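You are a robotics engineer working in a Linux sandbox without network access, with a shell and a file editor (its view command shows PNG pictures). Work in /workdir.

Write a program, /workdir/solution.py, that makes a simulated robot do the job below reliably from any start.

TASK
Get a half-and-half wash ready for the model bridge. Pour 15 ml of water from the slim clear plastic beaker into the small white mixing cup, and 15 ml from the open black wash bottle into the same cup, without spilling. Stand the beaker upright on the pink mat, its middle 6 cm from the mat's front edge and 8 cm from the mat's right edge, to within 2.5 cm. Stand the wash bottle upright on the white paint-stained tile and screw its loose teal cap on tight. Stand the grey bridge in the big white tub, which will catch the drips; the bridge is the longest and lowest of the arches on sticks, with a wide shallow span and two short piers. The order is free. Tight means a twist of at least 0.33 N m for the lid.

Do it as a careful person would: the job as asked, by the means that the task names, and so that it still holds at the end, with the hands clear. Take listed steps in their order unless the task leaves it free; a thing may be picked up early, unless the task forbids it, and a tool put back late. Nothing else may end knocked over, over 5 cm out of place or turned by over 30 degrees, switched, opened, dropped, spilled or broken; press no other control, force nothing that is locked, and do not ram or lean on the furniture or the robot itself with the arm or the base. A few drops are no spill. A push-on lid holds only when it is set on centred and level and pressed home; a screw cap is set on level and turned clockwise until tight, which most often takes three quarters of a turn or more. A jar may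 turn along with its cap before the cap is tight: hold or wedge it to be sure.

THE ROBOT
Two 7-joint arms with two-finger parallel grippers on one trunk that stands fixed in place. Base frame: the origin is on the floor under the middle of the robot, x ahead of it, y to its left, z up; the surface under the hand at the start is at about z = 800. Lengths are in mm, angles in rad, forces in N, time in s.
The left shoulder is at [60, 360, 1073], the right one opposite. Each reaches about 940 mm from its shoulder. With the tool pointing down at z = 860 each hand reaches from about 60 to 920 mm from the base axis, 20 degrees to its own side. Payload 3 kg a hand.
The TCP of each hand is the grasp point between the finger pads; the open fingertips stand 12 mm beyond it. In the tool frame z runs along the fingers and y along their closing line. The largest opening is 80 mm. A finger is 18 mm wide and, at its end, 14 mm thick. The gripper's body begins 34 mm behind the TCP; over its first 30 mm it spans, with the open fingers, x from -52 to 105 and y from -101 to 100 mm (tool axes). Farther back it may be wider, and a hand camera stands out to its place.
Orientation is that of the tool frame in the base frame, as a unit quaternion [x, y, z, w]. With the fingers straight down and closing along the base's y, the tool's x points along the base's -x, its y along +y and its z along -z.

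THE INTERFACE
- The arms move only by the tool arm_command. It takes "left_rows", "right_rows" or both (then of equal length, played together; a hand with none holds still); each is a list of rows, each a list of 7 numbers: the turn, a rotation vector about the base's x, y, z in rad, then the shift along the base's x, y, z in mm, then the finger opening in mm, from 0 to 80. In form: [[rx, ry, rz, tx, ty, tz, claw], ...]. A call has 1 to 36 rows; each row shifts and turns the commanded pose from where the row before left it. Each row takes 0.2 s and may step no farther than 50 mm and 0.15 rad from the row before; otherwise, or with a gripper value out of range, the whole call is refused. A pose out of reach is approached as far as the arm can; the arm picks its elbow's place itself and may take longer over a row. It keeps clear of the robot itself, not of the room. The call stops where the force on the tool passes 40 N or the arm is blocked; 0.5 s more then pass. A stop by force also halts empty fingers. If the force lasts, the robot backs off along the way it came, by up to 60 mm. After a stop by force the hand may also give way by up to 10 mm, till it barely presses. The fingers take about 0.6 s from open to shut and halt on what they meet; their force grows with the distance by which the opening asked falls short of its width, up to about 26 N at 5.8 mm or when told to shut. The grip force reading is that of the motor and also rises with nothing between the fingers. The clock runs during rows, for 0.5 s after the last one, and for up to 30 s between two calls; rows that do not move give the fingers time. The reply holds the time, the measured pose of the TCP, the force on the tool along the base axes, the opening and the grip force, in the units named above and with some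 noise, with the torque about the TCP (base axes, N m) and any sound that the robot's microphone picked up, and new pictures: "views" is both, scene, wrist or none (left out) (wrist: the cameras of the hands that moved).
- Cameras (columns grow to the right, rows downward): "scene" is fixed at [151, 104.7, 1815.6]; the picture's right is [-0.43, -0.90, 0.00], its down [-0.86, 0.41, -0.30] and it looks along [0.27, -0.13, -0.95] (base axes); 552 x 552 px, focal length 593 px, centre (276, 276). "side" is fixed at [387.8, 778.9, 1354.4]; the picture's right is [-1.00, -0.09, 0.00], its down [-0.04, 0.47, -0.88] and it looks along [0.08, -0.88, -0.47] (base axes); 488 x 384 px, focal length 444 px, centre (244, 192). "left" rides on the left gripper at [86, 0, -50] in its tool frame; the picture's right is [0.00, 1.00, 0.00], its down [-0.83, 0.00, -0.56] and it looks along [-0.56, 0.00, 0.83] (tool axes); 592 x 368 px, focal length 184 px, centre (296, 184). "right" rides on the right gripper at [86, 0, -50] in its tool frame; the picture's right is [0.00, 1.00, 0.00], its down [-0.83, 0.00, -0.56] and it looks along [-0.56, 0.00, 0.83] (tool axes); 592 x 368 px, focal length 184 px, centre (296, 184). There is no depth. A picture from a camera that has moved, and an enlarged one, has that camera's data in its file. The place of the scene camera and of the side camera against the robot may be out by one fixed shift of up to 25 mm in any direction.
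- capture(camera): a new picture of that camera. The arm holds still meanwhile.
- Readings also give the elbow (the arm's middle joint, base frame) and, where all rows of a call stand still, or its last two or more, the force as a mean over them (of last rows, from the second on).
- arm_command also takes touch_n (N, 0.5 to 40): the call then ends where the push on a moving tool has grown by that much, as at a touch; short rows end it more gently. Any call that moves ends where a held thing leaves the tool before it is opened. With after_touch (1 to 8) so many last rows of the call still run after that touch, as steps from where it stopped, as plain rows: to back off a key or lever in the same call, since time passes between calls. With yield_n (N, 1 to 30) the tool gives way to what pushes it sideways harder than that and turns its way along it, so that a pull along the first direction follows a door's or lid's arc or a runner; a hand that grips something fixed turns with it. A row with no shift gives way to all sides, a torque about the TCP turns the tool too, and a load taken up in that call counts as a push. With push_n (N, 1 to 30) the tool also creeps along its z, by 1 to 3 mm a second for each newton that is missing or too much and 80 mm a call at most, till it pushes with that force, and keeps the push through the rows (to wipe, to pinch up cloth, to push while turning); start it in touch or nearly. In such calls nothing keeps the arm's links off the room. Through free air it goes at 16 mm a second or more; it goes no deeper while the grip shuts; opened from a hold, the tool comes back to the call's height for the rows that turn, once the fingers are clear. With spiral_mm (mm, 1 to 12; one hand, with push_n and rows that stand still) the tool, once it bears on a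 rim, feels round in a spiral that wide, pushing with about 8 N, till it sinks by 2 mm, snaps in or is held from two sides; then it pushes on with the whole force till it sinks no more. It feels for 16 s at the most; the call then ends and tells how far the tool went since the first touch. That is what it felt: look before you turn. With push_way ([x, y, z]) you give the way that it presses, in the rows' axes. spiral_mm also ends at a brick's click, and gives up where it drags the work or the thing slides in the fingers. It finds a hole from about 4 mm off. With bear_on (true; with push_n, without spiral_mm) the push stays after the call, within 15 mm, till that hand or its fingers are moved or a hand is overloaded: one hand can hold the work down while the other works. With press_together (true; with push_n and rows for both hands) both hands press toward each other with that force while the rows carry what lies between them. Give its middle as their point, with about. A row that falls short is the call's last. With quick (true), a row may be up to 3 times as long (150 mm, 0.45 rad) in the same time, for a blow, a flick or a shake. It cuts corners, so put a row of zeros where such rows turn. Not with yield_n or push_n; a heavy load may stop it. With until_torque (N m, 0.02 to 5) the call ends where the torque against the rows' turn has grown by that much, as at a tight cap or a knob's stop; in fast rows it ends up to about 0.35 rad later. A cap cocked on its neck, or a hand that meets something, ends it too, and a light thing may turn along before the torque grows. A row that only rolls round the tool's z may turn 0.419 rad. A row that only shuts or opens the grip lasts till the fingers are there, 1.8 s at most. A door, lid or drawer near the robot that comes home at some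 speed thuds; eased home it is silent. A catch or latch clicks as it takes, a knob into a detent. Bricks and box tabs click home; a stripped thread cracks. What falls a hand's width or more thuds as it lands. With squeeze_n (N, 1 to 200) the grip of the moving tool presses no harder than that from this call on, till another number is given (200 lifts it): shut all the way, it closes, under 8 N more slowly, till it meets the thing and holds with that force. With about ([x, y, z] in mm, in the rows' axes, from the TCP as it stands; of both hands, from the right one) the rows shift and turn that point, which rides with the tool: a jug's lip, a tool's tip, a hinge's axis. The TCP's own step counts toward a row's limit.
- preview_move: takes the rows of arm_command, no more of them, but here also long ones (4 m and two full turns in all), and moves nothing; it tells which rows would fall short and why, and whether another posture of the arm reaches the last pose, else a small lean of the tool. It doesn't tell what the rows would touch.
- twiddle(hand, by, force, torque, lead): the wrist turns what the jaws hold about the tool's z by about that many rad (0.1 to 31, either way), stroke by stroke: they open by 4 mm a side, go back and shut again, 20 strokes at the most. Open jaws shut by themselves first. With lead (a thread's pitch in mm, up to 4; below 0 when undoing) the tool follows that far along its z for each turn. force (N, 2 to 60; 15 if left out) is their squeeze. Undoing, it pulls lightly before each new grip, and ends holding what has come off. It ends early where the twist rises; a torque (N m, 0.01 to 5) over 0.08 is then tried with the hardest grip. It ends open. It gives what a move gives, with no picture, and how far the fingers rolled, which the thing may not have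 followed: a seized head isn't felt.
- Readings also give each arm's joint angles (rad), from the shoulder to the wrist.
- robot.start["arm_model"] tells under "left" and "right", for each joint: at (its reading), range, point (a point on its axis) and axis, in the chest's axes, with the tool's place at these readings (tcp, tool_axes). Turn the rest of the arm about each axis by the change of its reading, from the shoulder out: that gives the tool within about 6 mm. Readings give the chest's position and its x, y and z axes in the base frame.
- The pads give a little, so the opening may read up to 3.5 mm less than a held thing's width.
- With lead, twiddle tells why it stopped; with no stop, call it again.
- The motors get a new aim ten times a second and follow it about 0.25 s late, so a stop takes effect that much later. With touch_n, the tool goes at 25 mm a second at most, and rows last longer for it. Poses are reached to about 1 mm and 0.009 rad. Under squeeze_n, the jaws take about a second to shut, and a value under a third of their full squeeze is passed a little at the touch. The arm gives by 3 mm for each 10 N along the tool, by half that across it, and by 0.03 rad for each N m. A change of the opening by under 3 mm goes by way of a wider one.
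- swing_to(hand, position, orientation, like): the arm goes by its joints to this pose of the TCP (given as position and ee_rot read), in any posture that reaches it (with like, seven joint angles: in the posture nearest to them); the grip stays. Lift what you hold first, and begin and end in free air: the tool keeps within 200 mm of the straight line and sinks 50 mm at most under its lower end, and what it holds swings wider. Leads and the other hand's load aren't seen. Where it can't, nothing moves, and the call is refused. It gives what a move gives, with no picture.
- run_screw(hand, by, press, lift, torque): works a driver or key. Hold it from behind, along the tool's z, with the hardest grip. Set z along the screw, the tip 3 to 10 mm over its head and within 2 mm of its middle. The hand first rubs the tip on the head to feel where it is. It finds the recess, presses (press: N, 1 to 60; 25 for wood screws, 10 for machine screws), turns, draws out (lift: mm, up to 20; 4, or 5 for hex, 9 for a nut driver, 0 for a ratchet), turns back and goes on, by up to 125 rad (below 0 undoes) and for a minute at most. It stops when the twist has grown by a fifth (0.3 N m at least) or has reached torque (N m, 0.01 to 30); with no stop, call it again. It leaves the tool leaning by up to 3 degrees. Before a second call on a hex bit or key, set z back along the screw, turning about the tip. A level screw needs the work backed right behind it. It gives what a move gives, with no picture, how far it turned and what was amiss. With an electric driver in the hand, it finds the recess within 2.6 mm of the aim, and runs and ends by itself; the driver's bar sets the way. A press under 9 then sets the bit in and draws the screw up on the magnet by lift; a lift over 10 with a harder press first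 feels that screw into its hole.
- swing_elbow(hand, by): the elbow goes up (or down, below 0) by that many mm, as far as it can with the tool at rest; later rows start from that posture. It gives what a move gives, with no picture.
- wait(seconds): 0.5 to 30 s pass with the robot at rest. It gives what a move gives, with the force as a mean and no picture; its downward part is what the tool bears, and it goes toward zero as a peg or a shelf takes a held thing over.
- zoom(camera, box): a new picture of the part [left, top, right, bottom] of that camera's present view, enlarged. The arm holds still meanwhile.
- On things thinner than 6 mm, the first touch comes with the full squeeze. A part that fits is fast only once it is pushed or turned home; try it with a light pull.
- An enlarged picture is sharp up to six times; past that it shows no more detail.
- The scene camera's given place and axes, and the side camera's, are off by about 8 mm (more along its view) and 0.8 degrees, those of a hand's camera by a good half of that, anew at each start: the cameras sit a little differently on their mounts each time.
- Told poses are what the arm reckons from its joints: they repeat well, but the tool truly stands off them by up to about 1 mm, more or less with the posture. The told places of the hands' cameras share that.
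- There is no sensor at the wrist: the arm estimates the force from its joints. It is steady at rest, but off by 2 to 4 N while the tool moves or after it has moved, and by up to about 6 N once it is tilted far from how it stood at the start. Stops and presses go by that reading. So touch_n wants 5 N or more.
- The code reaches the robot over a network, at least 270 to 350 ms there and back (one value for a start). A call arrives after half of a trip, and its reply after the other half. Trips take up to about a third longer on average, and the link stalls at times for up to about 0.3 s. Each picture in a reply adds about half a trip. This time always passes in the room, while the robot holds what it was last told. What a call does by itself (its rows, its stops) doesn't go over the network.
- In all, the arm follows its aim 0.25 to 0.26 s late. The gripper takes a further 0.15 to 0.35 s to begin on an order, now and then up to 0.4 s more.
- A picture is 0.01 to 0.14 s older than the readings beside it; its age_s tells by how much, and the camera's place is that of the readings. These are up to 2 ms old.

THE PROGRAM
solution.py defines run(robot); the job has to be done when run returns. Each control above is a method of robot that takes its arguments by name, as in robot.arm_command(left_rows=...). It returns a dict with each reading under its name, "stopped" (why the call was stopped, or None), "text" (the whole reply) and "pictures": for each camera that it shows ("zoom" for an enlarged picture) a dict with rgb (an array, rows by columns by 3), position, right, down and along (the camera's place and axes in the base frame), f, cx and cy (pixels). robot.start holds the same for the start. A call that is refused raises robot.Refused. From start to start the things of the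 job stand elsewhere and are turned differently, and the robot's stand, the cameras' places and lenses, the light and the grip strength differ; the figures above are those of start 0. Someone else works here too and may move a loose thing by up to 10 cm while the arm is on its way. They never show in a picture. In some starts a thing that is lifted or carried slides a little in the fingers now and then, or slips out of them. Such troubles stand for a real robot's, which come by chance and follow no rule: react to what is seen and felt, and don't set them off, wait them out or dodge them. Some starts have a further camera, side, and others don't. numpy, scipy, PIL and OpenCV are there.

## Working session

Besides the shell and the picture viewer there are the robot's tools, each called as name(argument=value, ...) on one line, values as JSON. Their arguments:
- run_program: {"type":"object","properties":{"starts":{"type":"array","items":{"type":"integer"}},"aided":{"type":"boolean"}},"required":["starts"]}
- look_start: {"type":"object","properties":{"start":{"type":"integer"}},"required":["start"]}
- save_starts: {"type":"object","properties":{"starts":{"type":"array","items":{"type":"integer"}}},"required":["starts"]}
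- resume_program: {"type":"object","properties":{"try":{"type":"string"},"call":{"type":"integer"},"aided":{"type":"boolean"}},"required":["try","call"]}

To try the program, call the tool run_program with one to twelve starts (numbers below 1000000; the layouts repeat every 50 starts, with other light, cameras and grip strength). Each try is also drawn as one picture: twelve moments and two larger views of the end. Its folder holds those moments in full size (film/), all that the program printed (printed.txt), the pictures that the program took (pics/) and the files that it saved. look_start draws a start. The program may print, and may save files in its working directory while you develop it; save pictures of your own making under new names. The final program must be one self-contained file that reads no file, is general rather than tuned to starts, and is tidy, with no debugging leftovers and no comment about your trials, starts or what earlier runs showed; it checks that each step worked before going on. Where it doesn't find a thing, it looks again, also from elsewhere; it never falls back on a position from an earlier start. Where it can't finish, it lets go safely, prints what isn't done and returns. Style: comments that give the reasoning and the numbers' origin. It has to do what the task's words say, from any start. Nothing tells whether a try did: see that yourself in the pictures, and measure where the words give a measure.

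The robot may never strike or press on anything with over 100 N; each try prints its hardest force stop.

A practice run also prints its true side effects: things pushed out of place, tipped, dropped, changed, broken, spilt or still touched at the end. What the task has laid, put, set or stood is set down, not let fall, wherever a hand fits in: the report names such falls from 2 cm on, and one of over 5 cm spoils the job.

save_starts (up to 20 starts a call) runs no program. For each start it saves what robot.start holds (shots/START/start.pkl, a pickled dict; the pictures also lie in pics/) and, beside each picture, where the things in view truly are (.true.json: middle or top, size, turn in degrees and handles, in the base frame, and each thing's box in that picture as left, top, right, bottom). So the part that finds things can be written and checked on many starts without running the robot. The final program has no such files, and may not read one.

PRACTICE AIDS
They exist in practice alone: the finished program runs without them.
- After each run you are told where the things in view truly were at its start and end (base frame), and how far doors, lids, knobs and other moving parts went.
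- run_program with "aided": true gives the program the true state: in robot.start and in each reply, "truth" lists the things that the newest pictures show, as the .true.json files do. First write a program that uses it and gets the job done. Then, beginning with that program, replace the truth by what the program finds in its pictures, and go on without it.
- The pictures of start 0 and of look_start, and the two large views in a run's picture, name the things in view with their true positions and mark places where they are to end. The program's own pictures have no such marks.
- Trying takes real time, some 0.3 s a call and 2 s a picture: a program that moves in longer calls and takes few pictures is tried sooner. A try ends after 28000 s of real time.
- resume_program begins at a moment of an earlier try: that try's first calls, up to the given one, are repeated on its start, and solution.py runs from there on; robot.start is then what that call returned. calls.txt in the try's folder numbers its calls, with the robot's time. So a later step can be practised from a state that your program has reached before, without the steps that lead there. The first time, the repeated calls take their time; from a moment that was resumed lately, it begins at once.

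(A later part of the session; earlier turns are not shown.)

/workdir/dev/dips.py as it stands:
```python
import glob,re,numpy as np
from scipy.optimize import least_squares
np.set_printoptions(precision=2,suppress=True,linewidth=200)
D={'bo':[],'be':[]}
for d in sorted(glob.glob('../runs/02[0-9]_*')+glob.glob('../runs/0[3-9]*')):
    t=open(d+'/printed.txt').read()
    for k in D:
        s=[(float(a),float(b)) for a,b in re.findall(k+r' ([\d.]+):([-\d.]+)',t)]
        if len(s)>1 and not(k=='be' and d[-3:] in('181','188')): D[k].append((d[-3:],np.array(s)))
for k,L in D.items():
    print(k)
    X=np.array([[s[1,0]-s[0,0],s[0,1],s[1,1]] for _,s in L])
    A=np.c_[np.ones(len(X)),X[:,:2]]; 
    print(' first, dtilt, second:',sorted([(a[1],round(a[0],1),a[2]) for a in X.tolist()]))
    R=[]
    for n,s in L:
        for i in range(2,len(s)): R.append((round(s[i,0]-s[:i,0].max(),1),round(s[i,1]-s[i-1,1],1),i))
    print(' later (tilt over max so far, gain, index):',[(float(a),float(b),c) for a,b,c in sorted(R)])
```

```bash
cd /workdir/dev; cat src/d_plan.py; cat wrap.py; cat build.py; cat dips.py; cat t_state.py; cat mkstate.py; cat lg.sh; ls; ls ../runs
```

```text
# ---------------------------------------------------------------------------------- planning

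# What always stands at the same place beside the mat, as boxes (x from, to, y from, to, z from,
# to) measured from the mat's front right corner on the table.
FURNISHINGS = [
    *[(35 + 17 * k, 520, y, y + 6, 0, 152 + 27 * k) for k in range(9) for y in (492, 907)],  # booth sides
    (170, 520, 485, 920, 338, 400), (385, 520, 485, 920, 0, 400),       # booth roof and filter
    (352, 520, 485, 920, 0, 35), (365, 400, 640, 770, 0, 62),           # its ledge, the stone portal
    (288, 400, 785, 905, 0, 50), (280, 345, 730, 800, 0, 20),           # the brick portal and its stick
    (130, 250, 805, 867, 0, 17), (178, 275, 717, 797, 0, 17),           # wing walls in the booth
    (25, 320, 245, 450, 0, 12), (140, 170, 15, 205, 0, 14),             # castings and brush on the mat
    (186, 234, 36, 84, 0, 45), (225, 295, -105, -35, 0, 85),            # blue cup, rinse jar
    (225, 275, -330, -160, 0, 30), (60, 150, -555, -470, 0, 220),       # brush rest, yellow bottle
    (45, 200, 975, 1025, 0, 105), (10, 80, 1050, 1150, 0, 35),          # airbrush, sponge
    (30, 140, 1270, 1370, 0, 300), (370, 700, -620, 485, 0, 250),       # spray bottle, paints at the back
]
# The robot's camera mast and the feet of its arms, in the base frame.
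STAND = [(-215, -145, -30, 40, 0, 2000), (-15, 135, 285, 435, 0, 1130), (-15, 135, -435, -285, 0, 1130)]

# Spheres (x, y, z, radius) that cover the gripper's body, its camera and the wrist, in the tool frame.
GRIPPER = np.array([(0, y, z, 24) for y in np.linspace(-81, 81, 7) for z in (-55, -90)] + [
    (-35, 0, -63, 24), (93, 0, -66, 20), (60, 0, -82, 18), (0, 60, -125, 30), (0, -60, -125, 30),
    (0, 0, -150, 46), (0, 0, -195, 50), (0, 0, -240, 48)])
NOTHING = np.zeros((0, 4))

# One stop on a route. poses has a row (x, y, z, heading, pitch) for each way of making it. On the
# way there the fingers are gap apart, carry the spheres in load and may come close to what is in near.
Stop = collections.namedtuple("Stop", "name poses gap load near", defaults=(80, NOTHING, ()))


def poses(point, headings, pitch, held=(0, 0, 0)):
    """The poses that bring the point held (tool frame) to point, one for each heading."""
    places = point - aim(headings, pitch) @ np.array(held, float)
    return np.stack(np.broadcast_arrays(*np.moveaxis(places, -1, 0), headings, pitch), -1).astype(float)


def raised(pose, up, back=0):
    """The pose, or poses, so much higher and so much farther back against the heading."""
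    pose = np.array(pose)
    pose[..., :3] += up * UP - back * unit(pose[..., 3])
    return pose


class Chain:
    """An arm's kinematics and bulk, for many postures at once."""

    def __init__(self, model, chest, sign):
        self.zero, self.sign = np.array(model["at"]), sign
        self.low, self.high = np.array(model["range"]).T
        self.point, self.tcp = np.array(model["point"]) + chest, np.array(model["tcp"]) + chest
        self.axis = np.array(model["axis"]) / norm(np.array(model["axis"]))[:, None]
        self.skew = np.array([np.cross(np.eye(3), a) for a in self.axis])
        self.tool = Rotation.from_matrix(np.array(model["tool_axes"]).T).as_matrix()

    def forward(self, q):
        """The tool's place and axes, and a point and the direction of each joint's axis."""
        d = (q - self.zero)[..., None, None]
        turns = np.eye(3) + np.sin(d) * self.skew + (1 - np.cos(d)) * (self.skew @ self.skew)
        turn, shift = np.eye(3), np.zeros(3)
        points, axes = np.zeros((2, len(q), 7, 3))
        for i in range(7):
            points[:, i], axes[:, i] = turn @ self.point[i] + shift, turn @ self.axis[i]
            turn = turn @ turns[:, i]
            shift = points[:, i] - turn @ self.point[i]
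        return turn @ self.tcp + shift, turn @ self.tool, points, axes

    def follow(self, q, goal, rounds):
        """Steps of least joint motion toward the poses, as the robot takes them, and the miss in mm."""
        wanted = aim(goal[:, 3], goal[:, 4])
        for _ in range(rounds):
            place, tool, points, axes = self.forward(q)
            turn = np.cross(tool, wanted, axis=1).sum(2) / 2
            turn /= np.sqrt(np.maximum(1 + (tool * wanted).sum((1, 2)), 1e-6))[:, None] / 2
            miss = np.hstack([(goal[:, :3] - place) / 1000, 0.3 * turn])
            rates = np.concatenate([np.cross(axes, place[:, None] - points) / 1000, 0.3 * axes], 2)
            step = rates @ np.linalg.solve(rates.transpose(0, 2, 1) @ rates + 1e-5 * np.eye(6), miss[..., None])
            step = step[..., 0] / np.maximum(1, np.abs(step).max(1) / 0.5)
            q = np.clip(q + step, self.low, self.high)
        return q, 1000 * norm(miss)

    def margin(self, q):
        """How far the nearest joint is from its stop. Past 2.6 the wrist folds onto the forearm."""
        return np.minimum(np.minimum(q - self.low, self.high - q).min(1), 2.6 - q[:, 5])

    def spheres(self, q, gap, load):
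        """Centres and radii of spheres that cover the load, the fingers, the gripper and the arm."""
        place, tool, points, axes = self.forward(q)
        fingers = [(0, s * (gap / 2 + y), z, r) for s in (-1, 1)
                   for y, z, r in ((7.5, 3, 9.5), (11, -12, 12), (14, -27, 14))]
        hand = np.vstack([load, fingers, GRIPPER])
        # The forearm bulges to one side of the wrist: (back along it, sideways, radius).
        back, side, radii = np.array([(0, -5, 52), (0, 40, 52), (0, 80, 52), (60, 85, 42), (130, 80, 38),
                                      (200, 55, 46), (240, 0, 62), (310, 0, 62), (380, 0, 62)]).T
        forearm = points[:, 4:5] + self.sign * (axes[:, 4:5] * back[:, None] - axes[:, 5:6] * side[:, None])
        elbow = points[:, 3:4] + axes[:, 3:4] * np.array([[-50], [50]])
        centres = np.hstack([place[:, None] + hand[:, :3] @ tool.transpose(0, 2, 1), forearm, elbow])
        return centres, np.r_[hand[:, 3], radii, 65, 65]


class Room:
    """Distances to everything that a hand must keep clear of."""

    CELL, LOW, HIGH = 8.0, np.array([-350, -1100, TABLE - 8]), np.array([1100, 1150, 1450])

    def __init__(self, corner, things):
        self.corner, self.things = corner, things
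        ticks = [np.arange(a, b, self.CELL, dtype=np.float32) for a, b in zip(self.LOW, self.HIGH)]
        squares = np.float32(np.inf)
        for box in np.vstack([FURNISHINGS + np.repeat(corner, 2), STAND]).astype(np.float32):
            x, y, z = [(t - np.clip(t, *span)) ** 2 for t, span in zip(ticks, box.reshape(3, 2))]
            squares = np.minimum(squares, x[:, None, None] + y[:, None] + z)
        self.field = np.sqrt(squares)

    def distance(self, points, skip=()):
        cells = np.moveaxis((points - self.LOW) / self.CELL, -1, 0)
        distance = map_coordinates(self.field, cells, order=1, mode="nearest")
        for thing in self.things:
            if thing.place is not None and thing not in skip:
                for (x, y, top), radius in thing.columns():
                    beside = np.maximum(np.hypot(points[..., 0] - x, points[..., 1] - y) - radius, 0)
                    distance = np.minimum(distance, np.hypot(beside, np.maximum(points[..., 2] - top, 0)))
        return distance


class Planner:
    """Chooses one way for each group of stops, so that one arm can make them all in a row.

    Costs are in seconds of motion; coming near an obstacle or a joint's stop costs extra.
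    """

    BEAM = 48

    def __init__(self, room, hand, other):
        self.room, self.hand, self.chain = room, hand, hand.chain
        centres, self.other_radii = other.chain.spheres(other.joints()[None], 80, NOTHING)
        self.other = centres[0]

    def clearance(self, q, gap, load, near):
        centres, radii = self.chain.spheres(q, gap, load)
        distance = self.room.distance(centres, near)
        body = slice(len(load) + 6, None)            # only the load and the fingers may reach the table
        distance[:, body] = np.minimum(distance[:, body], centres[:, body, 2] - TABLE)
        close = norm(centres - self.other.mean(0)) < 550
        distance[close] = np.minimum(distance[close], (cdist(centres[close], self.other) - self.other_radii).min(1))
        return (distance - radii).min(1)

    @staticmethod
    def price(clear, margin):
        cost = 15 * ramp(clear, 30, 0) ** 2 + 100 * ramp(clear, 7, -1)
        cost += 15 * ramp(margin, 0.35, 0) ** 2 + 100 * ramp(margin, 0.1, 0.02)
        return np.where((clear > -1) & (margin > 0.02), cost, np.inf)

    def travel(self, q, start, end, stop):
        """The postures after straight moves from start to end, and the moves' costs."""
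        q, way = q.copy(), end - start
        steps = np.ceil(np.maximum(norm(way[:, :3]) / 25, norm(way[:, 3:]) / 10) + 1e-6)
        (clear, margin), haste = np.full((2, len(q)), 1000.0), np.zeros(len(q))
        for k in range(1, int(steps.max()) + 1):
            on = np.flatnonzero((k <= steps) & np.isfinite(self.price(clear, margin)))
            if not len(on):
                break
            new, miss = self.chain.follow(q[on], start[on] + way[on] * (k / steps[on])[:, None], 2)
            haste[on] = np.maximum(haste[on], np.abs(new - q[on]).max(1))      # grows near a singularity
            margin[on] = np.minimum(margin[on], self.chain.margin(new) * (miss < 25) * (haste[on] < 0.65))
            clear[on] = np.minimum(clear[on], self.clearance(new, *stop[2:]))
            q[on] = new
        return q, 0.25 * steps + 15 * ramp(haste, 0.25, 0.65) ** 2 + self.price(clear, margin)

    def swings(self, stop):
        """The postures at a stop that the arm can swing to: which pose each is for, it, and its cost."""
        now, tries = self.hand.joints(), max(30, 300 // len(stop.poses))
        option = np.repeat(np.arange(len(stop.poses)), tries)
        spread = np.random.default_rng(0).uniform(-1, 1, (len(option), 7))
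        q = np.array([0, 0, 0, 2.2, 0, 1.2, -0.8]) + spread * [1.4, 1.0, 1.8, 0.5, 1.3, 0.7, 2.7]
        q[::tries] = now
        q, miss = self.chain.follow(q, stop.poses[option], 18)
        good = np.flatnonzero((miss < 1) & (self.chain.margin(q) > 0.1))
        good = good[np.unique(np.c_[option, np.round(q / 0.45)][good], axis=0, return_index=True)[1]]
        option, q = option[good], q[good]
        # A swing moves the joints evenly, but only about to the posture asked: it gets 8 mm more room.
        clear = np.min([self.clearance(now + part * (q - now), 80, NOTHING, ()) for part in np.linspace(0.06, 1, 17)], 0)
        twisted = np.abs(q[:, 2]) + np.abs(q[:, 4])
        refused = sum(30 * (np.abs(q - posture).max(1) < 0.7) for posture in self.hand.refused)
        return option, q, 1.4 * np.abs(q - now).max(1) + twisted + refused + self.price(clear - 8, self.chain.margin(q))

    def best(self, cost, option):
        """The cheapest candidates, spread over the ways rather than all from one."""
        order = np.argsort(cost)[:np.isfinite(cost).sum()]
        rank = np.zeros(len(order))
        for way in np.unique(option):
            rank[option[order] == way] = np.arange((option[order] == way).sum())
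        return order[np.argsort(cost[order] + 1.5 * rank)[:self.BEAM]]

    def plan(self, groups, swing=False):
        """The cost and the route: each stop's pose by its name, and under "posture" the first posture."""
        q, pose, cost, trail = self.hand.joints()[None], self.hand.pose()[None], np.zeros(1), {}
        for group in groups:
            first = group[0].poses
            if swing and not trail:
                option, q, cost = self.swings(group[0])
                pose, wrap, trail = first[option], np.zeros(len(q)), {"posture": q}
            else:
                # Every way from every candidate, turning either way round as far as the wrist might.
                source, option, other_way = np.indices((len(q), len(first), 2)).reshape(3, -1)
                turn = (first[option, 3] - pose[source, 3]) % 360 - 360 * other_way
                wrap = pose[source, 3] + turn - first[option, 3]
                roll = q[source, 6] + self.chain.sign * np.radians(turn)
                q, pose, trail = q[source], pose[source], {k: v[source] for k, v in trail.items()}
                beyond = np.abs(roll - np.clip(roll, self.chain.low[6], self.chain.high[6]))
                cost = np.where(beyond < 1, cost[source], np.inf)
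            for stop in group:
                on = np.flatnonzero(np.isfinite(cost))
                if not len(on):
                    return np.inf, None
                end = trail[stop.name] = stop.poses[option] + np.outer(wrap, [0, 0, 0, 1, 0])
                q = q.copy()
                q[on], price = self.travel(q[on], pose[on], end[on], stop)
                cost[on] += price
                pose = end
            keep = self.best(cost, option)
            q, pose, cost, trail = q[keep], pose[keep], cost[keep], {k: v[keep] for k, v in trail.items()}
        return (cost[0], {k: v[0] for k, v in trail.items()}) if len(cost) else (np.inf, None)



# ---- development wrapper
import pickle as _pk, time as _time, sys as _sys
np.set_printoptions(precision=1, suppress=True, linewidth=200)
_NAMES={'slop tub':'tub','palette tile':'tile','wash bottle':'bottle','mixing cup':'cup','water beaker':'beaker','lid':'cap','low model bridge arch':'bridge'}
_MID={'fallen bottle':(-41,0,22),'bottle':(0,0,45),'capped bottle':(0,0,45),'beaker':(0,0,36),'cap':(0,0,8),'bridge':(37,-31,3)}
class _Rec:
    def __init__(s, r):
        s._r=r; s.Refused=r.Refused; s.start=dict(r.start); s.n=0; s.truth={}; s.job=None; s.log=open('log.txt','w')
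        if STATE: s.start['arm_model']=STATE['model']; s.n=STATE['n']
        s.upd(s.start)
    def upd(s,r):
        t=r.get('truth') or []
        if isinstance(t,dict): t=t.get('things',[])
        s.new={x['name']:x for x in t if not (x['name']=='mixing cup' and x['centre'][2]>822 and x['centre'][0]>640)}
        s.chg=[n for n,x in s.new.items() if n in _NAMES and (n not in s.truth or norm(np.array(x['centre'])-s.truth[n]['centre'])>1.5 or x.get('tilt')!=s.truth[n].get('tilt'))]
        s.truth.update(s.new)
    def __getattr__(s,name):
        f=getattr(s._r,name)
        def call(**kw):
            fr=_sys._getframe(1); st=[]
            while fr and fr.f_code.co_name not in('attempt','run'): st.append(fr.f_code.co_name); fr=fr.f_back
            r=f(**kw); s.n+=1; s.upd(r); J=s.job
            h=kw.get('hand') or kw.get('camera') or ('left' if 'left_rows' in kw else 'right'); H=J.hands[h=='right']
            o=[s.n,'/'.join([x for x in st[::-1] if x not in('play','command','view')][-3:]),h[0],r.get('time') or '']
            if h+'_position' in r and name not in('capture','zoom'):
                o+=[r[h+'_position'],'q',np.round(r[h+'_joint angles'],2).tolist(),'F',r[h+'_force'],'T',r['left_ft_torque'][2],r['right_ft_torque'][2],'g',r[h+'_finger_gap'],r[h+'_grip_force'],(r['stopped'] or '').replace('the force on the tool changed by as much as was asked','touch').split('; the commanded')[0]]
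< truncated lines 253-349 >
...AAAAAAA8L8AAAAAAAAAAAAAAAAAAAAAAAAAAAAA8L8AAAAAAAAAAAAAAAAAAAAAAAAAAAAA8L8AAAAAAAAAAAAAAAAAAAAAAAAAAAAA8L8AAAAAAAAAAAAAAAAAAAAAAAAAAAAA8L8AAAAAAAAAAAAAAAAAAAAAAAAAAAAA8L8AAAAAAAAAAAAAAAAAAAAAAAAAAAAA8L8AAAAAAAAAAAAAAAAAAAAAAAAAAAAA8L8AAAAAAAAAAAAAAAAAAAAAAAAAAAAA8L8AAAAAAAAAAAAAAAAAAAAAAAAAAAAA8L8AAAAAAAAAAAAAAAAAAAAAAAAAAAAAAAAAAAAAAADwvwAAAAAAAAAAAAAAAAAAAAAAAAAAAADwvwAAAAAAAAAAAAAAAAAAAAAAAAAAAADwvwAAAAAAAAAAAAAAAAAAAAAAAAAAAADwvwAAAAAAAAAAAAAAAAAAAAAAAAAAAADwvwAAAAAAAAAAAAAAAAAAAAAAAAAAAADwvwAAAAAAAAAAAAAAAAAAAAAAAAAAAADwvwAAAAAAAAAAAAAAAAAAAAAAAAAAAADwvwAAAAAAAAAAAAAAAAAAAAAAAAAAAADwvwAAAAAAAAAAAAAAAAAAAAAAAAAAAADwvwAAAAAAAAAAAAAAAAAAAAAAAAAAAADwvwAAAAAAAAAAAAAAAAAA8D8AAAAAAAAAAAAAAAAAAAAAAAAAAAAA8D8AAAAAAAAAAAAAAAAAAAAAAAAAAAAA8D8AAAAAAAAAAAAAAAAAAAAAAAAAAAAA8D8AAAAAAAAAAAAAAAAAAAAAAAAAAAAA8D8AAAAAAAAAAAAAAAAAAAAAAAAAAAAA8D8AAAAAAAAAAAAAAAAAAAAAAAAAAAAA8D8AAAAAAAAAAAAAAAAAAAAAAAAAAAAA8D8AAAAAAAAAAAAAAAAAAAAAAAAAAAAA8D8AAAAAAAAAAAAAAAAAAAAAAAAAAAAA8D8AAAAAAAAAAAAAAAAAAAAAAAAAAAAA8D8AAAAAAAAAAAAAAAAAAAAAlHSUYmg+aBJoFUsAhZRoF4eUUpQoSwFLCEsDhpRoH4lDwAAAAAAAAEZAAAAAAAAAAAAAAAAAAAAcQDry7szZHD9AOPLuzNkcP0AAAAAAAAAcQIr+O4Z0ROg8AAAAAAAARkAAAAAAAAAcQDjy7szZHD/AOvLuzNkcP0AAAAAAAAAcQAAAAAAAAEbAiv47hnRE+DwAAAAAAAAcQDvy7szZHD/AOPLuzNkcP8AAAAAAAAAcQOf+rGRXMwK9AAAAAAAARsAAAAAAAAAcQDfy7szZHD9AO/LuzNkcP8AAAAAAAAAcQJR0lGJ1jAZib3R0bGWUfZQoaAZocGgHSxZoCEtaaAlHP9FHrhR64UhHP/gAAAAAAACGlGgLRz/WZmZmZmZmSwOGlGgNRz/TMzMzMzMzaA5HP+ZmZmZmZmZoD2gSaBVLAIWUaBeHlFKUKEsBSwOFlGgfiUMYAAAAAAAAgUAAAAAAAABuwAAAAAAAAIlAlHSUYmgkaCZoH0MIAAAAAABgaECUhpRSlGgqaDJoM0sWSy6GlGg1SxVLOYaUaDdoEmgVSwCFlGgXh5RSlChLAUsESwSGlGgfiUOAAAAAAAAAAAAAAAAAAAAAAAAAAAAAAC5AAAAAAAAAOUAAAAAAAAAAAAAAAAAAAAAAqqqqqqqqQUAAAAAAAAA5QAAAAAAAAAAAAAAAAAAAAABVVVVVVdVLQAAAAAAAADlAAAAAAAAAAAAAAAAAAAAAAAAAAAAAAFNAAAAAAAAAOUCUdJRiaD5oEmgVSwCFlGgXh5RSlChLAUsISwOGlGgfiUPAMzMzMzMzKUAAAAAAAAAAAAAAAAAAgExAfmW38K/RIUB9Zbfwr9EhQAAAAAAAgExAWHemwxXMyzwzMzMzMzMpQAAAAAAAgExAfWW38K/RIcB+Zbfwr9EhQAAAAAAAgExAMzMzMzMzKcBYd6bDFczbPAAAAAAAgExAf2W38K/RIcB9Zbfwr9EhwAAAAAAAgExAgdm8UhDZ5LwzMzMzMzMpwAAAAAAAgExAfWW38K/RIUB/Zbfwr9EhwAAAAAAAgExAlHSUYowFbW91dGiUSw6MBWZsYXJllErx////jAVyZWFkeZRLKIwFb25zZXSUaCZoH0MIETF2B5v+UECUhpRSlIwEcmF0ZZRHQAJmZmZmZmaMBnBvdXJlZJRoJmgfQwhX1sVYJgIuQJSGlFKUdYwDY3VwlH2UKGgGaJdoB0dAOAAAAAAAAGgIR0BFAAAAAAAAaAlHP8mZmZmZmZpLAoaUaAtHv+AAAAAAAABLBYaUaA1HP9UeuFHrhR9oDk5oD2gSaBVLAIWUaBeHlFKUKEsBSwOFlGgfiU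MYzczMzMzMeECbmZmZmdlswAAAAAAAAIlAlHSUYmgkaCZoH0MIAAAAAAAAAACUhpRSlGgqaDJoM0dAN8zMzMzMzUsphpRoNUsYSyqGlGg3aBJoFUsAhZRoF4eUUpQoSwFLBEsEhpRoH4lDgAAAAAAAAAAAAAAAAAAAAAAAAAAAAAAuQAAAAAAAADtAAAAAAAAAAAAAAAAAAAAAAFVVVVVVVTNAAAAAAAAAO0AAAAAAAAAAAAAAAAAAAAAAqqqqqqqqN0AAAAAAAAA7QAAAAAAAAAAAAAAAAAAAAAAAAAAAAAA8QAAAAAAAADtAlHSUYmg+aBJoFUsAhZRoF4eUUpQoSwFLCEsDhpRoH4lDwMzMzMzMzCxAAAAAAAAAAAAAAAAAAABFQGtPP1xbXSRAak8/XFtdJEAAAAAAAABFQD8/viirxM88zMzMzMzMLEAAAAAAAABFQGpPP1xbXSTAa08/XFtdJEAAAAAAAABFQMzMzMzMzCzAPz++KKvE3zwAAAAAAABFQGxPP1xbXSTAak8/XFtdJMAAAAAAAABFQG+vjl6A0+e8zMzMzMzMLMAAAAAAAABFQGlPP1xbXSRAbE8/XFtdJMAAAAAAAABFQJR0lGJ1jAZiZWFrZXKUfZQoaAZosmgHR0A7gAAAAAAAaAhLSGgJRz/JmZmZmZmaRz/hmZmZmZmahpRoC0r/////Rz/ZmZmZmZmahpRoDUc/zCj1wo9cKWgOTmgPaBJoFUsAhZRoF4eUUpQoSwFLA4WUaB+JQxgAAAAAAJyEQJqZmZmZCXTAAAAAAAAQiUCUdJRiaCRoJmgfQwgAAAAAAAAAAJSGlFKUaCpoMmgzSxdLAIaUaDVHQDizMzMzMzNLJ4aUaDdoEmgVSwCFlGgXh5RSlChLAUsESwSGlGgfiUOAAAAAAAAAAAAAAAAAAAAAAAAAAAAAAC5AAAAAAACAPkAAAAAAAAAAAAAAAAAAAAAAVlVVVVVVPUAAAAAAAIA+QAAAAAAAAAAAAAAAAAAAAABWVVVVVdVFQAAAAAAAgD5AAAAAAAAAAAAAAAAAAAAAAAAAAAAAAE1AAAAAAACAPkCUdJRiaD5oEmgVSwCFlGgXh5RSlChLAUsISwOGlGgfiUPAAAAAAAAALkAAAAAAAAAAAAAAAAAAgEdAEEgXgJQ2JUAPSBeAlDYlQAAAAAAAgEdARxbjz8OL0DwAAAAAAAAuQAAAAAAAgEdAD0gXgJQ2JcAQSBeAlDYlQAAAAAAAgEdAAAAAAAAALsBHFuPPw4vgPAAAAAAAgEdAEUgXgJQ2JcAPSBeAlDYlwAAAAAAAgEdAaaHUt6XR6LwAAAAAAAAuwAAAAAAAgEdADkgXgJQ2JUARSBeAlDYlwAAAAAAAgEdAlHSUYmiLR0A7gAAAAAAAaIxLA2iNSx5ojmgmaB9DCCtS01zee0hAlIaUUpRokkdAAZmZmZmZmmiTaCZoH0MI0b7uE3wDLkCUhpRSlHWMA2NhcJR9lChoBmjTaAdLEWgISxBoCUc/6AAAAAAAAEc/9mZmZmZmZoaUaAtHv7mZmZmZmZpLAYaUaA1HP+MzMzMzMzNoDkc/6ZmZmZmZmmgPaBJoFUsAhZRoF4eUUpQoSwFLA4WUaB+JQxgzMzMzMzt6QGZmZmZmdmtAAAAAAAAAiUCUdJRiaCRoJmgfQwgAAAAAAAAAAJSGlFKUaCpoMmgzSxFLAIaUaDVLEUsQhpRoN2gSaBVLAIWUaBeHlFKUKEsBSwRLBIaUaB+JQ4AAAAAAAAAAAAAAAAAAAAAAAAAAAAAAIEAAAAAAAAA0QAAAAAAAAAAAAAAAAAAAAAAAAAAAAAAgQAAAAAAAADRAAAAAAAAAAAAAAAAAAAAAAAAAAAAAACBAAAAAAAAANEAAAAAAAAAAAAAAAAAAAAAAAAAAAAAAIEAAAAAAAAA0QJR0lGJoPmgSaBVLAIWUaBeHlFKUKEsBSwhLA4aUaB+JQ8BmZmZmZmYkQAAAAAAAAAAAAAAAAAAAMEDYBa/CltkcQNcFr8KW2RxAAAAAAAAAMEAiwobno4DGPGZmZmZmZiRAAAAAAAAAMEDXBa/CltkcwNgFr8KW2RxAAAAAAAAAMEBmZmZmZmYkwCLChuejgNY8AAAAAAAAMEDZBa/CltkcwNcFr8KW2RzAAAAAAAAAMECZEaXteuDgvGZmZmZmZiTAAAAAAAAAMEDVBa/CltkcQNkFr8KW2RzAAAAAAAAAMECUdJRidYwGYnJpZGdllH2UKGgGaO5oB2gmaB9DCP257Oe1Gl1AlIaUUpRoCEsJaAlHP9cKPXCj1wpHP+ZmZmZmZmaGlGgLR7/JmZmZmZmaRz/8zMzMzMzNhpRoDUc/yZmZmZmZmmgOTmgPTmgkRwAAAAAAAAAAaCqJaF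VoEmgVSwCFlGgXh5RSlChLAUtahZRoH4lC0AIAAAAAAAAAAAAAAAAAAAAAEEAAAAAAAAAgQAAAAAAAAChAAAAAAAAAMEAAAAAAAAA0QAAAAAAAADhAAAAAAAAAPEAAAAAAAABAQAAAAAAAAEJAAAAAAAAAREAAAAAAAABGQAAAAAAAAEhAAAAAAAAASkAAAAAAAABMQAAAAAAAAE5AAAAAAAAAUEAAAAAAAABRQAAAAAAAAFJAAAAAAAAAU0AAAAAAAABUQAAAAAAAAFVAAAAAAAAAVkAAAAAAAABXQAAAAAAAAFhAAAAAAAAAWUAAAAAAAABaQAAAAAAAAFtAAAAAAAAAXEAAAAAAAABdQAAAAAAAAF5AAAAAAAAAX0AAAAAAAABgQAAAAAAAgGBAAAAAAAAAYUAAAAAAAIBhQAAAAAAAAGJAAAAAAACAYkAAAAAAAABjQAAAAAAAgGNAAAAAAAAAZEAAAAAAAIBkQAAAAAAAAGVAAAAAAACAZUAAAAAAAABmQAAAAAAAgGZAAAAAAAAAZ0AAAAAAAIBnQAAAAAAAAGhAAAAAAACAaEAAAAAAAABpQAAAAAAAgGlAAAAAAAAAakAAAAAAAIBqQAAAAAAAAGtAAAAAAACAa0AAAAAAAABsQAAAAAAAgGxAAAAAAAAAbUAAAAAAAIBtQAAAAAAAAG5AAAAAAACAbkAAAAAAAABvQAAAAAAAgG9AAAAAAAAAcEAAAAAAAEBwQAAAAAAAgHBAAAAAAADAcEAAAAAAAABxQAAAAAAAQHFAAAAAAACAcUAAAAAAAMBxQAAAAAAAAHJAAAAAAABAckAAAAAAAIByQAAAAAAAwHJAAAAAAAAAc0AAAAAAAEBzQAAAAAAAgHNAAAAAAADAc0AAAAAAAAB0QAAAAAAAQHRAAAAAAACAdEAAAAAAAMB0QAAAAAAAAHVAAAAAAABAdUAAAAAAAIB1QAAAAAAAwHVAAAAAAAAAdkAAAAAAAEB2QJR0lGJoXGgSaBVLAIWUaBeHlFKUKEsBSytLA4aUaB+JQggEAAAodmIndmIgwAAAAAAAADtAAAAAAAAAAABQ7MRO7MT2PwAAAAAAADtAAAAAAAAAAAA8sRM7sRMmQAAAAAAAADtAAAAAAAAAAAB2Yid2Yqc0QAAAAAAAADtAAAAAAAAAAABO7MRO7EQ+QAAAAAAAADtAAAAAAAAAAAAUO7ETO/FDQAAAAAAAADtAAAAAAAAAAAAAAAAAAMBIQAAAAAAAADtAAAAAAAAAAADsxE7sxI5NQAAAAAAAADtAAAAAAAAAAADsxE7sxC5RQAAAAAAAADtAAAAAAAAAAABiJ3ZiJ5ZTQAAAAAAAADtAAAAAAAAAAADZiZ3Yif1VQAAAAAAAADtAAAAAAAAAAABP7MRO7GRYQAAAAAAAADtAAAAAAAAAAADFTuzETsxaQAAAAAAAADtAAAAAAAAAAABVVVVVVQVcQKuqqqqqajZAAAAAAAAAAAAAAAAAABBcQAAAAAAAgCpAAAAAAAAAAACrqqqqqhpcQFRVVVVVVRBAAAAAAAAAAABVVVVVVSVcQFhVVVVVVRTAAAAAAAAAAAAAAAAAADBcQAAAAAAAgCzAAAAAAAAAAACrqqqqqjpcQKqqqqqqajfAAAAAAAAAAAAAAAAAAKBaQAAAAAAAADzAAAAAAAAAAAAAAAAAAGBXQAAAAAAAADzAAAAAAAAAAACrqqqqqqpVQAAAAAAAADfAAAAAAAAAAAAAAAAAAIBVQAAAAAAAACrAAAAAAAAAAABVVVVVVVVVQAAAAAAAAAjAAAAAAAAAAAAAAAAAACBUQAAAAAAAAAhAAAAAAAAAAAAAAAAAAOBRQAAAAAAAABRAAAAAAAAAAAAAAAAAAEBPQAAAAAAAABxAAAAAAAAAAAAAAAAAAMBKQAAAAAAAACJAAAAAAAAAAAAAAAAAAEhGQAAAAAAAQCJAAAAAAAAAAAAAAAAAANhBQAAAAAAAgB1AAAAAAAAAAAAAAAAAANA6QAAAAAAAgBZAAAAAAAAAAAAAAAAAAPAxQAAAAAAAAA9AAAAAAAAAAABVVVVVVdUqQAAAAAAAAADAAAAAAAAAAAAAAAAAAIAqQAAAAAAAACjAAAAAAAAAAACrqqqqqioqQAAAAAAAADbAAAAAAAAAAAAAAAAAAAAaQAAAAAAAADvAAAAAAAAAAAAAAAAAAAAawAAAAAAAADvAAAAAAAAAAAAAAAAAAAAqwAAAAAAAgDbAAAAAAAAAAAAAAAAAAAAqwAAAAAAAACvAAAAAAAAAAAAAAAAAAAAqwAAAAAAAABLAAAAAAAAAAAAAAAAAAAAqwAAAAAAAABJAAAAAAAAAAAAAAAAAAAAqwAAAAAAAACtAAAAAAAAAAAAAAAAAAA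AqwAAAAAAAgDZAAAAAAAAAAACUdJRiaGNoEmgVSwCFlGgXh5RSlChLAUsrSwOGlGgfiUIIBAAAAAAAAAAAAIAAAAAAAADwPwAAAAAAAACAAAAAAAAAAIAAAAAAAADwPwAAAAAAAACAAAAAAAAAAIAAAAAAAADwPwAAAAAAAACAAAAAAAAAAIAAAAAAAADwPwAAAAAAAACAAAAAAAAAAIAAAAAAAADwPwAAAAAAAACAAAAAAAAAAIAAAAAAAADwPwAAAAAAAACAAAAAAAAAAIAAAAAAAADwPwAAAAAAAACAAAAAAAAAAIAAAAAAAADwPwAAAAAAAACAAAAAAAAAAIAAAAAAAADwPwAAAAAAAACAAAAAAAAAAIAAAAAAAADwPwAAAAAAAACAAAAAAAAAAIAAAAAAAADwPwAAAAAAAACAAAAAAAAAAIAAAAAAAADwPwAAAAAAAACAAAAAAAAAAIAAAAAAAADwPwAAAAAAAACAgWoAc6X+7z+DbLqId52SPwAAAAAAAACAgWoAc6X+7z+DbLqId52SPwAAAAAAAACAgWoAc6X+7z+DbLqId52SPwAAAAAAAACAgWoAc6X+7z+DbLqId52SPwAAAAAAAACAgWoAc6X+7z+DbLqId52SPwAAAAAAAACAgWoAc6X+7z+DbLqId52SPwAAAAAAAACAAAAAAAAAAIAAAAAAAADwvwAAAAAAAAAAAAAAAAAAAIAAAAAAAADwvwAAAAAAAAAA57StI9vt778mC8POYwexvwAAAAAAAAAA57StI9vt778mC8POYwexvwAAAAAAAAAA57StI9vt778mC8POYwexvwAAAAAAAAAAGDHrkmDEy788l0il7DzvvwAAAAAAAAAAGDHrkmDEy788l0il7DzvvwAAAAAAAAAAGDHrkmDEy788l0il7DzvvwAAAAAAAAAAGDHrkmDEy788l0il7DzvvwAAAAAAAAAA8RdCiDvDyD+k8JzDPWXvvwAAAAAAAACA8RdCiDvDyD+k8JzDPWXvvwAAAAAAAACA8RdCiDvDyD+k8JzDPWXvvwAAAAAAAACA8RdCiDvDyD+k8JzDPWXvvwAAAAAAAACADF0gytz+7z/CUyLBdRCRvwAAAAAAAACADF0gytz+7z/CUyLBdRCRvwAAAAAAAACADF0gytz+7z/CUyLBdRCRvwAAAAAAAACAAAAAAAAAAIAAAAAAAADwvwAAAAAAAAAAAAAAAAAAAIAAAAAAAADwvwAAAAAAAAAAAAAAAAAA8L8AAAAAAAAAgAAAAAAAAACAAAAAAAAA8L8AAAAAAAAAgAAAAAAAAACAAAAAAAAA8L8AAAAAAAAAgAAAAAAAAACAAAAAAAAA8L8AAAAAAAAAgAAAAAAAAACAAAAAAAAA8L8AAAAAAAAAgAAAAAAAAACAAAAAAAAA8L8AAAAAAAAAgAAAAAAAAACAlHSUYmg+aBJoFUsAhZRoF4eUUpQoSwFLCEsDhpRoH4lDwEjF81J5Qh5AAAAAAAAAAAAAAAAAAAAiQCaXyZCVZRVAJZfJkJVlFUAAAAAAAAAiQM0VrWhtsMA8SMXzUnlCHkAAAAAAAAAiQCWXyZCVZRXAJpfJkJVlFUAAAAAAAAAiQEjF81J5Qh7AzRWtaG2w0DwAAAAAAAAiQCeXyZCVZRXAJZfJkJVlFcAAAAAAAAAiQLOgAx2kCNm8SMXzUnlCHsAAAAAAAAAiQCSXyZCVZRVAJ5fJkJVlFcAAAAAAAAAiQJR0lGJoN2gSaBVLAIWUaBeHlFKUKEsBSwpLBIaUaB+JQkABAAAAAAAAAAAAAAAAAAAAACzAAAAAAAAAFEAAAAAAAAAxQAAAAAAAAAAAAAAAAAAALEAAAAAAAAAUQAAAAAAAADFAAAAAAACAQEAAAAAAAAAswAAAAAAAABRAAAAAAAAAMUAAAAAAAIBAQAAAAAAAACxAAAAAAAAAFEAAAAAAAAAxQAAAAAAAgFBAAAAAAAAALMAAAAAAAAAUQAAAAAAAADFAAAAAAACAUEAAAAAAAAAsQAAAAAAAABRAAAAAAAAAMUAAAAAAAMBYQAAAAAAAACzAAAAAAAAAFEAAAAAAAAAxQAAAAAAAwFhAAAAAAAAALEAAAAAAAAAUQAAAAAAAADFAAAAAAAAAMcAAAAAAAABIwAAAAAAAAPA/AAAAAAAAIkAAAAAAAAA/wAAAAAAAgFPAAAAAAAAA8D8AAAAAAAAiQJR0lGKMBXN0b29klIl1jAZjbG9zZWSUfZQoaAaMDWNhcHBlZCBib3R0bGWUaAdLFmgIS1xoCWjVaAtHv+MzMzMzMzNLAoaUaA1HP9mZmZmZmZpoDkc/6ZmZmZmZmmgPTmgkRwAAAAAAAAAAaCqJaDNLEUtJhpRoNUsRS1yGlGg3aB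JoFUsAhZRoF4eUUpQoSwFLBEsEhpRoH4lDgAAAAAAAAAAAAAAAAAAAAAAAAAAAAAAuQAAAAAAAADlAAAAAAAAAAAAAAAAAAAAAAAAAAAAAAEJAAAAAAAAAOUAAAAAAAAAAAAAAAAAAAAAAAAAAAACATEAAAAAAAAA5QAAAAAAAAAAAAAAAAAAAAAAAAAAAAIBTQAAAAAAAADlAlHSUYmg+aBJoFUsAhZRoF4eUUpQoSwFLCEsDhpRoH4lDwGZmZmZmZiRAAAAAAAAAAAAAAAAAAABXQNgFr8KW2RxA1wWvwpbZHEAAAAAAAABXQCLChuejgMY8ZmZmZmZmJEAAAAAAAABXQNcFr8KW2RzA2AWvwpbZHEAAAAAAAABXQGZmZmZmZiTAIsKG56OA1jwAAAAAAABXQNkFr8KW2RzA1wWvwpbZHMAAAAAAAABXQJkRpe164OC8ZmZmZmZmJMAAAAAAAABXQNUFr8KW2RxA2QWvwpbZHMAAAAAAAABXQJR0lGJ1dYwFbG9vc2WUXZQoaARoRWjTaHBol2iyZYwGY29ybmVylGgSaBVLAIWUaBeHlFKUKEsBSwOFlGgfiUMYAAAAAAC4gkAAAAAAAPB4wAAAAAAAAIlAlHSUYowFdGlnaHSUiYwFbW9kZWyUfZQojARsZWZ0lH2UKIwCYXSUXZQoRz+8r08NhE0BR7/JSflIVdonRz+8X1rZamoBR0ABVruYx+KCRz+YT0xubZvlRz/yvOhTOxB3Rz/LGVAzHjp+ZYwFcmFuZ2WUXZQoXZQoR8AG5hKDkELZR0AG5hKDkELZZV2UKEe/+6Vlf7aZhUc/+6Vlf7aZhWVdlChHwAbmEoOQQtlHQAbmEoOQQtllXZQoRz+6zu4PPLPlR0AIS4J/oaDPZV2UKEfABuYSg5BC2UdABuYSg5BC2WVdlChHv+JuQ6p5u65HQAj+PRzBAOdlXZQoR8ANLpJPIn0DR0AAnZK3/givZWWMBXBvaW50lF2UKF2UKEdATgAAAAAAAEdAdoAAAAAAAEcAAAAAAAAAAGVdlChHQE4AAAAAAABHQHaAAAAAAABHAAAAAAAAAABlXZQoR7/5mZmZmZmaR0B27mZmZmZmR0BzXmZmZmZmZV2UKEdAU0zMzMzMzUdAdc5mZmZmZkdAdF5mZmZmZmVdlChHQHxgAAAAAABHQHCeZmZmZmZHQG+MzMzMzM1lXZQoR0B8YAAAAAAAR0BwnmZmZmZmR0BvjMzMzMzNZV2UKEdAgOAAAAAAAEdAbuzMzMzMzUdAYimZmZmZmmVljARheGlzlF2UKF2UKEcAAAAAAAAAAEcAAAAAAAAAAEe/8AAAAAAAAGVdlChHP7ye7L+xW1dHP+/MY/FBIFxHAAAAAAAAAABlXZQoRz/I+QlruYx+R7+WhysCDEm6R7/vYEGJN0vHZV2UKEc/zAgxJul41Uc/7zdLxqfvnkc/ljiGWUr08WVdlChHv+zQ5WBBiTdHP8jEm6XjU/hHP9jr7fpD/l1lXZQoRz/K4UeuFHrhRz/vSVGCqZMMR78aNuLrHEMtZV2UKEc/M6kqMFUyYUc/Gjbi6xxDLUc/8AAAAAAAAGVljAZzbGlkZXOUXZQoiYmJiYmJiWWMA3RjcJRdlChHQIDgAAAAAABHQG7szMzMzM1HQEamZmZmZmZljAl0b29sX2F4ZXOUXZQoXZQoR7/wAAAAAAAAR78aNuLrHEMtRz8zqSowVTJhZV2UKEe/Gjbi6xxDLUc/8AAAAAAAAEe/Gjbi6xxDLWVdlChHvzOpKjBVMmFHvxo24uscQy1Hv/AAAAAAAABlZXWMBXJpZ2h0lH2UKGo0AQAAXZQoRz/AqmTC+De1Rz+7btZ3cHnmRz+2S4e9zwMIRz/9H4oJAt4BR7+EYKpkwvg4Rz/zcnuy/sVtRz/MK+i8FpwkZWo2AQAAXZQoXZQoR8AG5hKDkELZR0AG5hKDkELZZV2UKEe/+6Vlf7aZhUc/+6Vlf7aZhWVdlChHwAbmEoOQQtlHQAbmEoOQQtllXZQoRz+6zu4PPLPlR0AIS4J/oaDPZV2UKEfABuYSg5BC2UdABuYSg5BC2WVdlChHv+JuQ6p5u65HQAj+PRzBAOdlXZQoR8ANLpJPIn0DR0AAnZK3/givZWVqPwEAAF2UKF2UKEdATgAAAAAAAEfAdoAAAAAAAEcAAAAAAAAAAGVdlChHQE4AAAAAAABHwHaAAAAAAABHAAAAAAAAAABlXZQoR0BXYAAAAAAAR8B2OZmZmZmaR0BzozMzMzMzZV2UKEdAZbMzMzMzM0fAdR5mZmZmZkdAcxZmZmZmZmVdlChHQIFIzMzMzM1HwG+5mZmZmZpHQG8ZmZmZmZplXZQoR0CBSMzMzMzNR8BvuZmZmZmaR0BvGZ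mZmZmaZV2UKEdAg/ZmZmZmZkfAbVMzMzMzM0dAYbZmZmZmZmVlakgBAABdlChdlChHAAAAAAAAAABHAAAAAAAAAABHP/AAAAAAAABlXZQoR7/AoJAt4A0bRz/vul41P3zuRwAAAAAAAAAAZV2UKEc/uylenhsImkc/jHeaa1Cw8kc/79FOO801qGVdlChHv8uIZZSvTw5HP+9ATqSowVVHP4ML4N7SiM5lXZQoRz/tRGc4HX2/Rz/KM5wOvt+kR7/WURnOB19wZV2UKEe/y/fO2RaHK0c/7znA6+36REe/Gjbi6xxDLWVdlChHv019v0h/y5JHvzOpKjBVMmFHv/AAAAAAAABlZWpRAQAAXZQoiYmJiYmJiWVqUwEAAF2UKEdAg/ZmZmZmZkfAbVMzMzMzM0dARNmZmZmZmmVqVQEAAF2UKF2UKEe/8AAAAAAAAEe/Kjbi6xxDLUc/TX2/SH/LkmVdlChHvyo24uscQy1HP/AAAAAAAABHvzOpKjBVMmFlXZQoR79Nfb9If8uSR78zqSowVTJhR7/wAAAAAAAAZWV1dYwFaGFuZHOUXZQofZQojAVtb3VudJRoEmgVSwCFlGgXh5RSlChLAUsGhZRoH4lDMNFysLtO7QDAXc+1WqNjEkD3GbKROv4kQGgUlro9nWG/KhF+xVNAcr+eYi/hjoV9v5R0lGKMBHdvb2SUaCZoHIwCZjSUiYiHlFKUKEsDaCBOTk5K/////0r/////SwB0lGJDBPjJ+b6UhpRSlGgmaogBAABDBKAH2rqUhpRSlIaUjAdoZWFkaW5nlGgmaB9DCAAAAAAAAG5AlIaUUpSMB29wZW5pbmeUR0BUAAAAAAAAdX2UKGp+AQAAaBJoFUsAhZRoF4eUUpQoSwFLBoWUaB+JQzChKJsfvmsXQDp6TcvyZRHAztpFEEMMH0ASkFWkS2RWv6fUBurJrHI/4xVSgLB6gT+UdJRiaoUBAABoJmqIAQAAQwT24Qa/lIaUUpRoJmqIAQAAQwS4gey7lIaUUpSGlGqRAQAAaCZoH0MIAAAAAAAAXkCUhpRSlGqVAQAAS1B1ZXUu")); STATE["n"]=131
import sys,base64
# mkstate.py run stateNNN n  -> t_state.py
b=base64.b64encode(open('../runs/%s/state%s.pkl'%(sys.argv[1],sys.argv[2]),'rb').read()).decode()
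open('t_state.py','w').write('\nimport base64\nSTATE=_pk.loads(base64.b64decode("%s")); STATE["n"]=%s\n'%(b,sys.argv[3]))
#!/bin/bash
# lg.sh run from to [width]
awk -v a=$2 -v b=$3 '$1+0>0{n=$1+0} n>=a&&n<=b' /workdir/runs/$1/log.txt | sed -e "s/ q \[[^]]*\]//" -e 's/ T [^g]*g / g /' | cut -c1-${4:-170}
base.py
build.py
cal.py
cal2.py
capy.py
crop.py
cups.py
dips.py
e1.py
e2.py
e3.py
e4.py
e5.py
e6.py
e7.py
ed.py
ev.py
f2.py
fake.py
fal.py
fix0.pkl
fix8.pkl
fix8b.pkl
geo.py
held.py
held2.py
held3.py
k2.py
kin.py
lg.sh
lv.py
mkstate.py
mont.py
p1.py
p2.py
p3.py
pol.py
prof.pkl
prof.py
prof2.py
prof3.py
ps.py
pv.py
s1.py
s10.py
s11.py
s12.py
s13.py
s2.py
s3.py
s4.py
s5.py
s6.py
s7.py
s8.py
s9.py
sol_016.py
src
src_012
src_bak21
t1.py
t2.py
t3.py
t_fallen.py
t_model.py
t_seat.py
t_state.py
t_water.py
tab.py
tab2.py
taps.py
tb.py
wrap.py
x_common.py
zz.py
004_start0
005_start0
006_start0
007_start0
008_start1
008_start10
008_start13
008_start17
008_start18
008_start3
008_start36
008_start41
008_start47
008_start7
009_start0
010_start0
011_start0
012_start0
012_start7
013_start0
014_start0
015_start103
015_start111
015_start122
015_start135
016_start152
016_start154
016_start155
016_start156
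016_start158
016_start159
016_start162
016_start164
016_start165
016_start166
017_start155
018_start155
019_start155
020_start156
020_start164
020_start165
021_start169
021_start170
021_start171
021_start173
021_start174
021_start175
021_start176
021_start177
021_start178
021_start179
022_start175
023_start175
024_start180
024_start181
024_start182
024_start183
024_start184
024_start187
024_start188
024_start189
024_start190
024_start192
```

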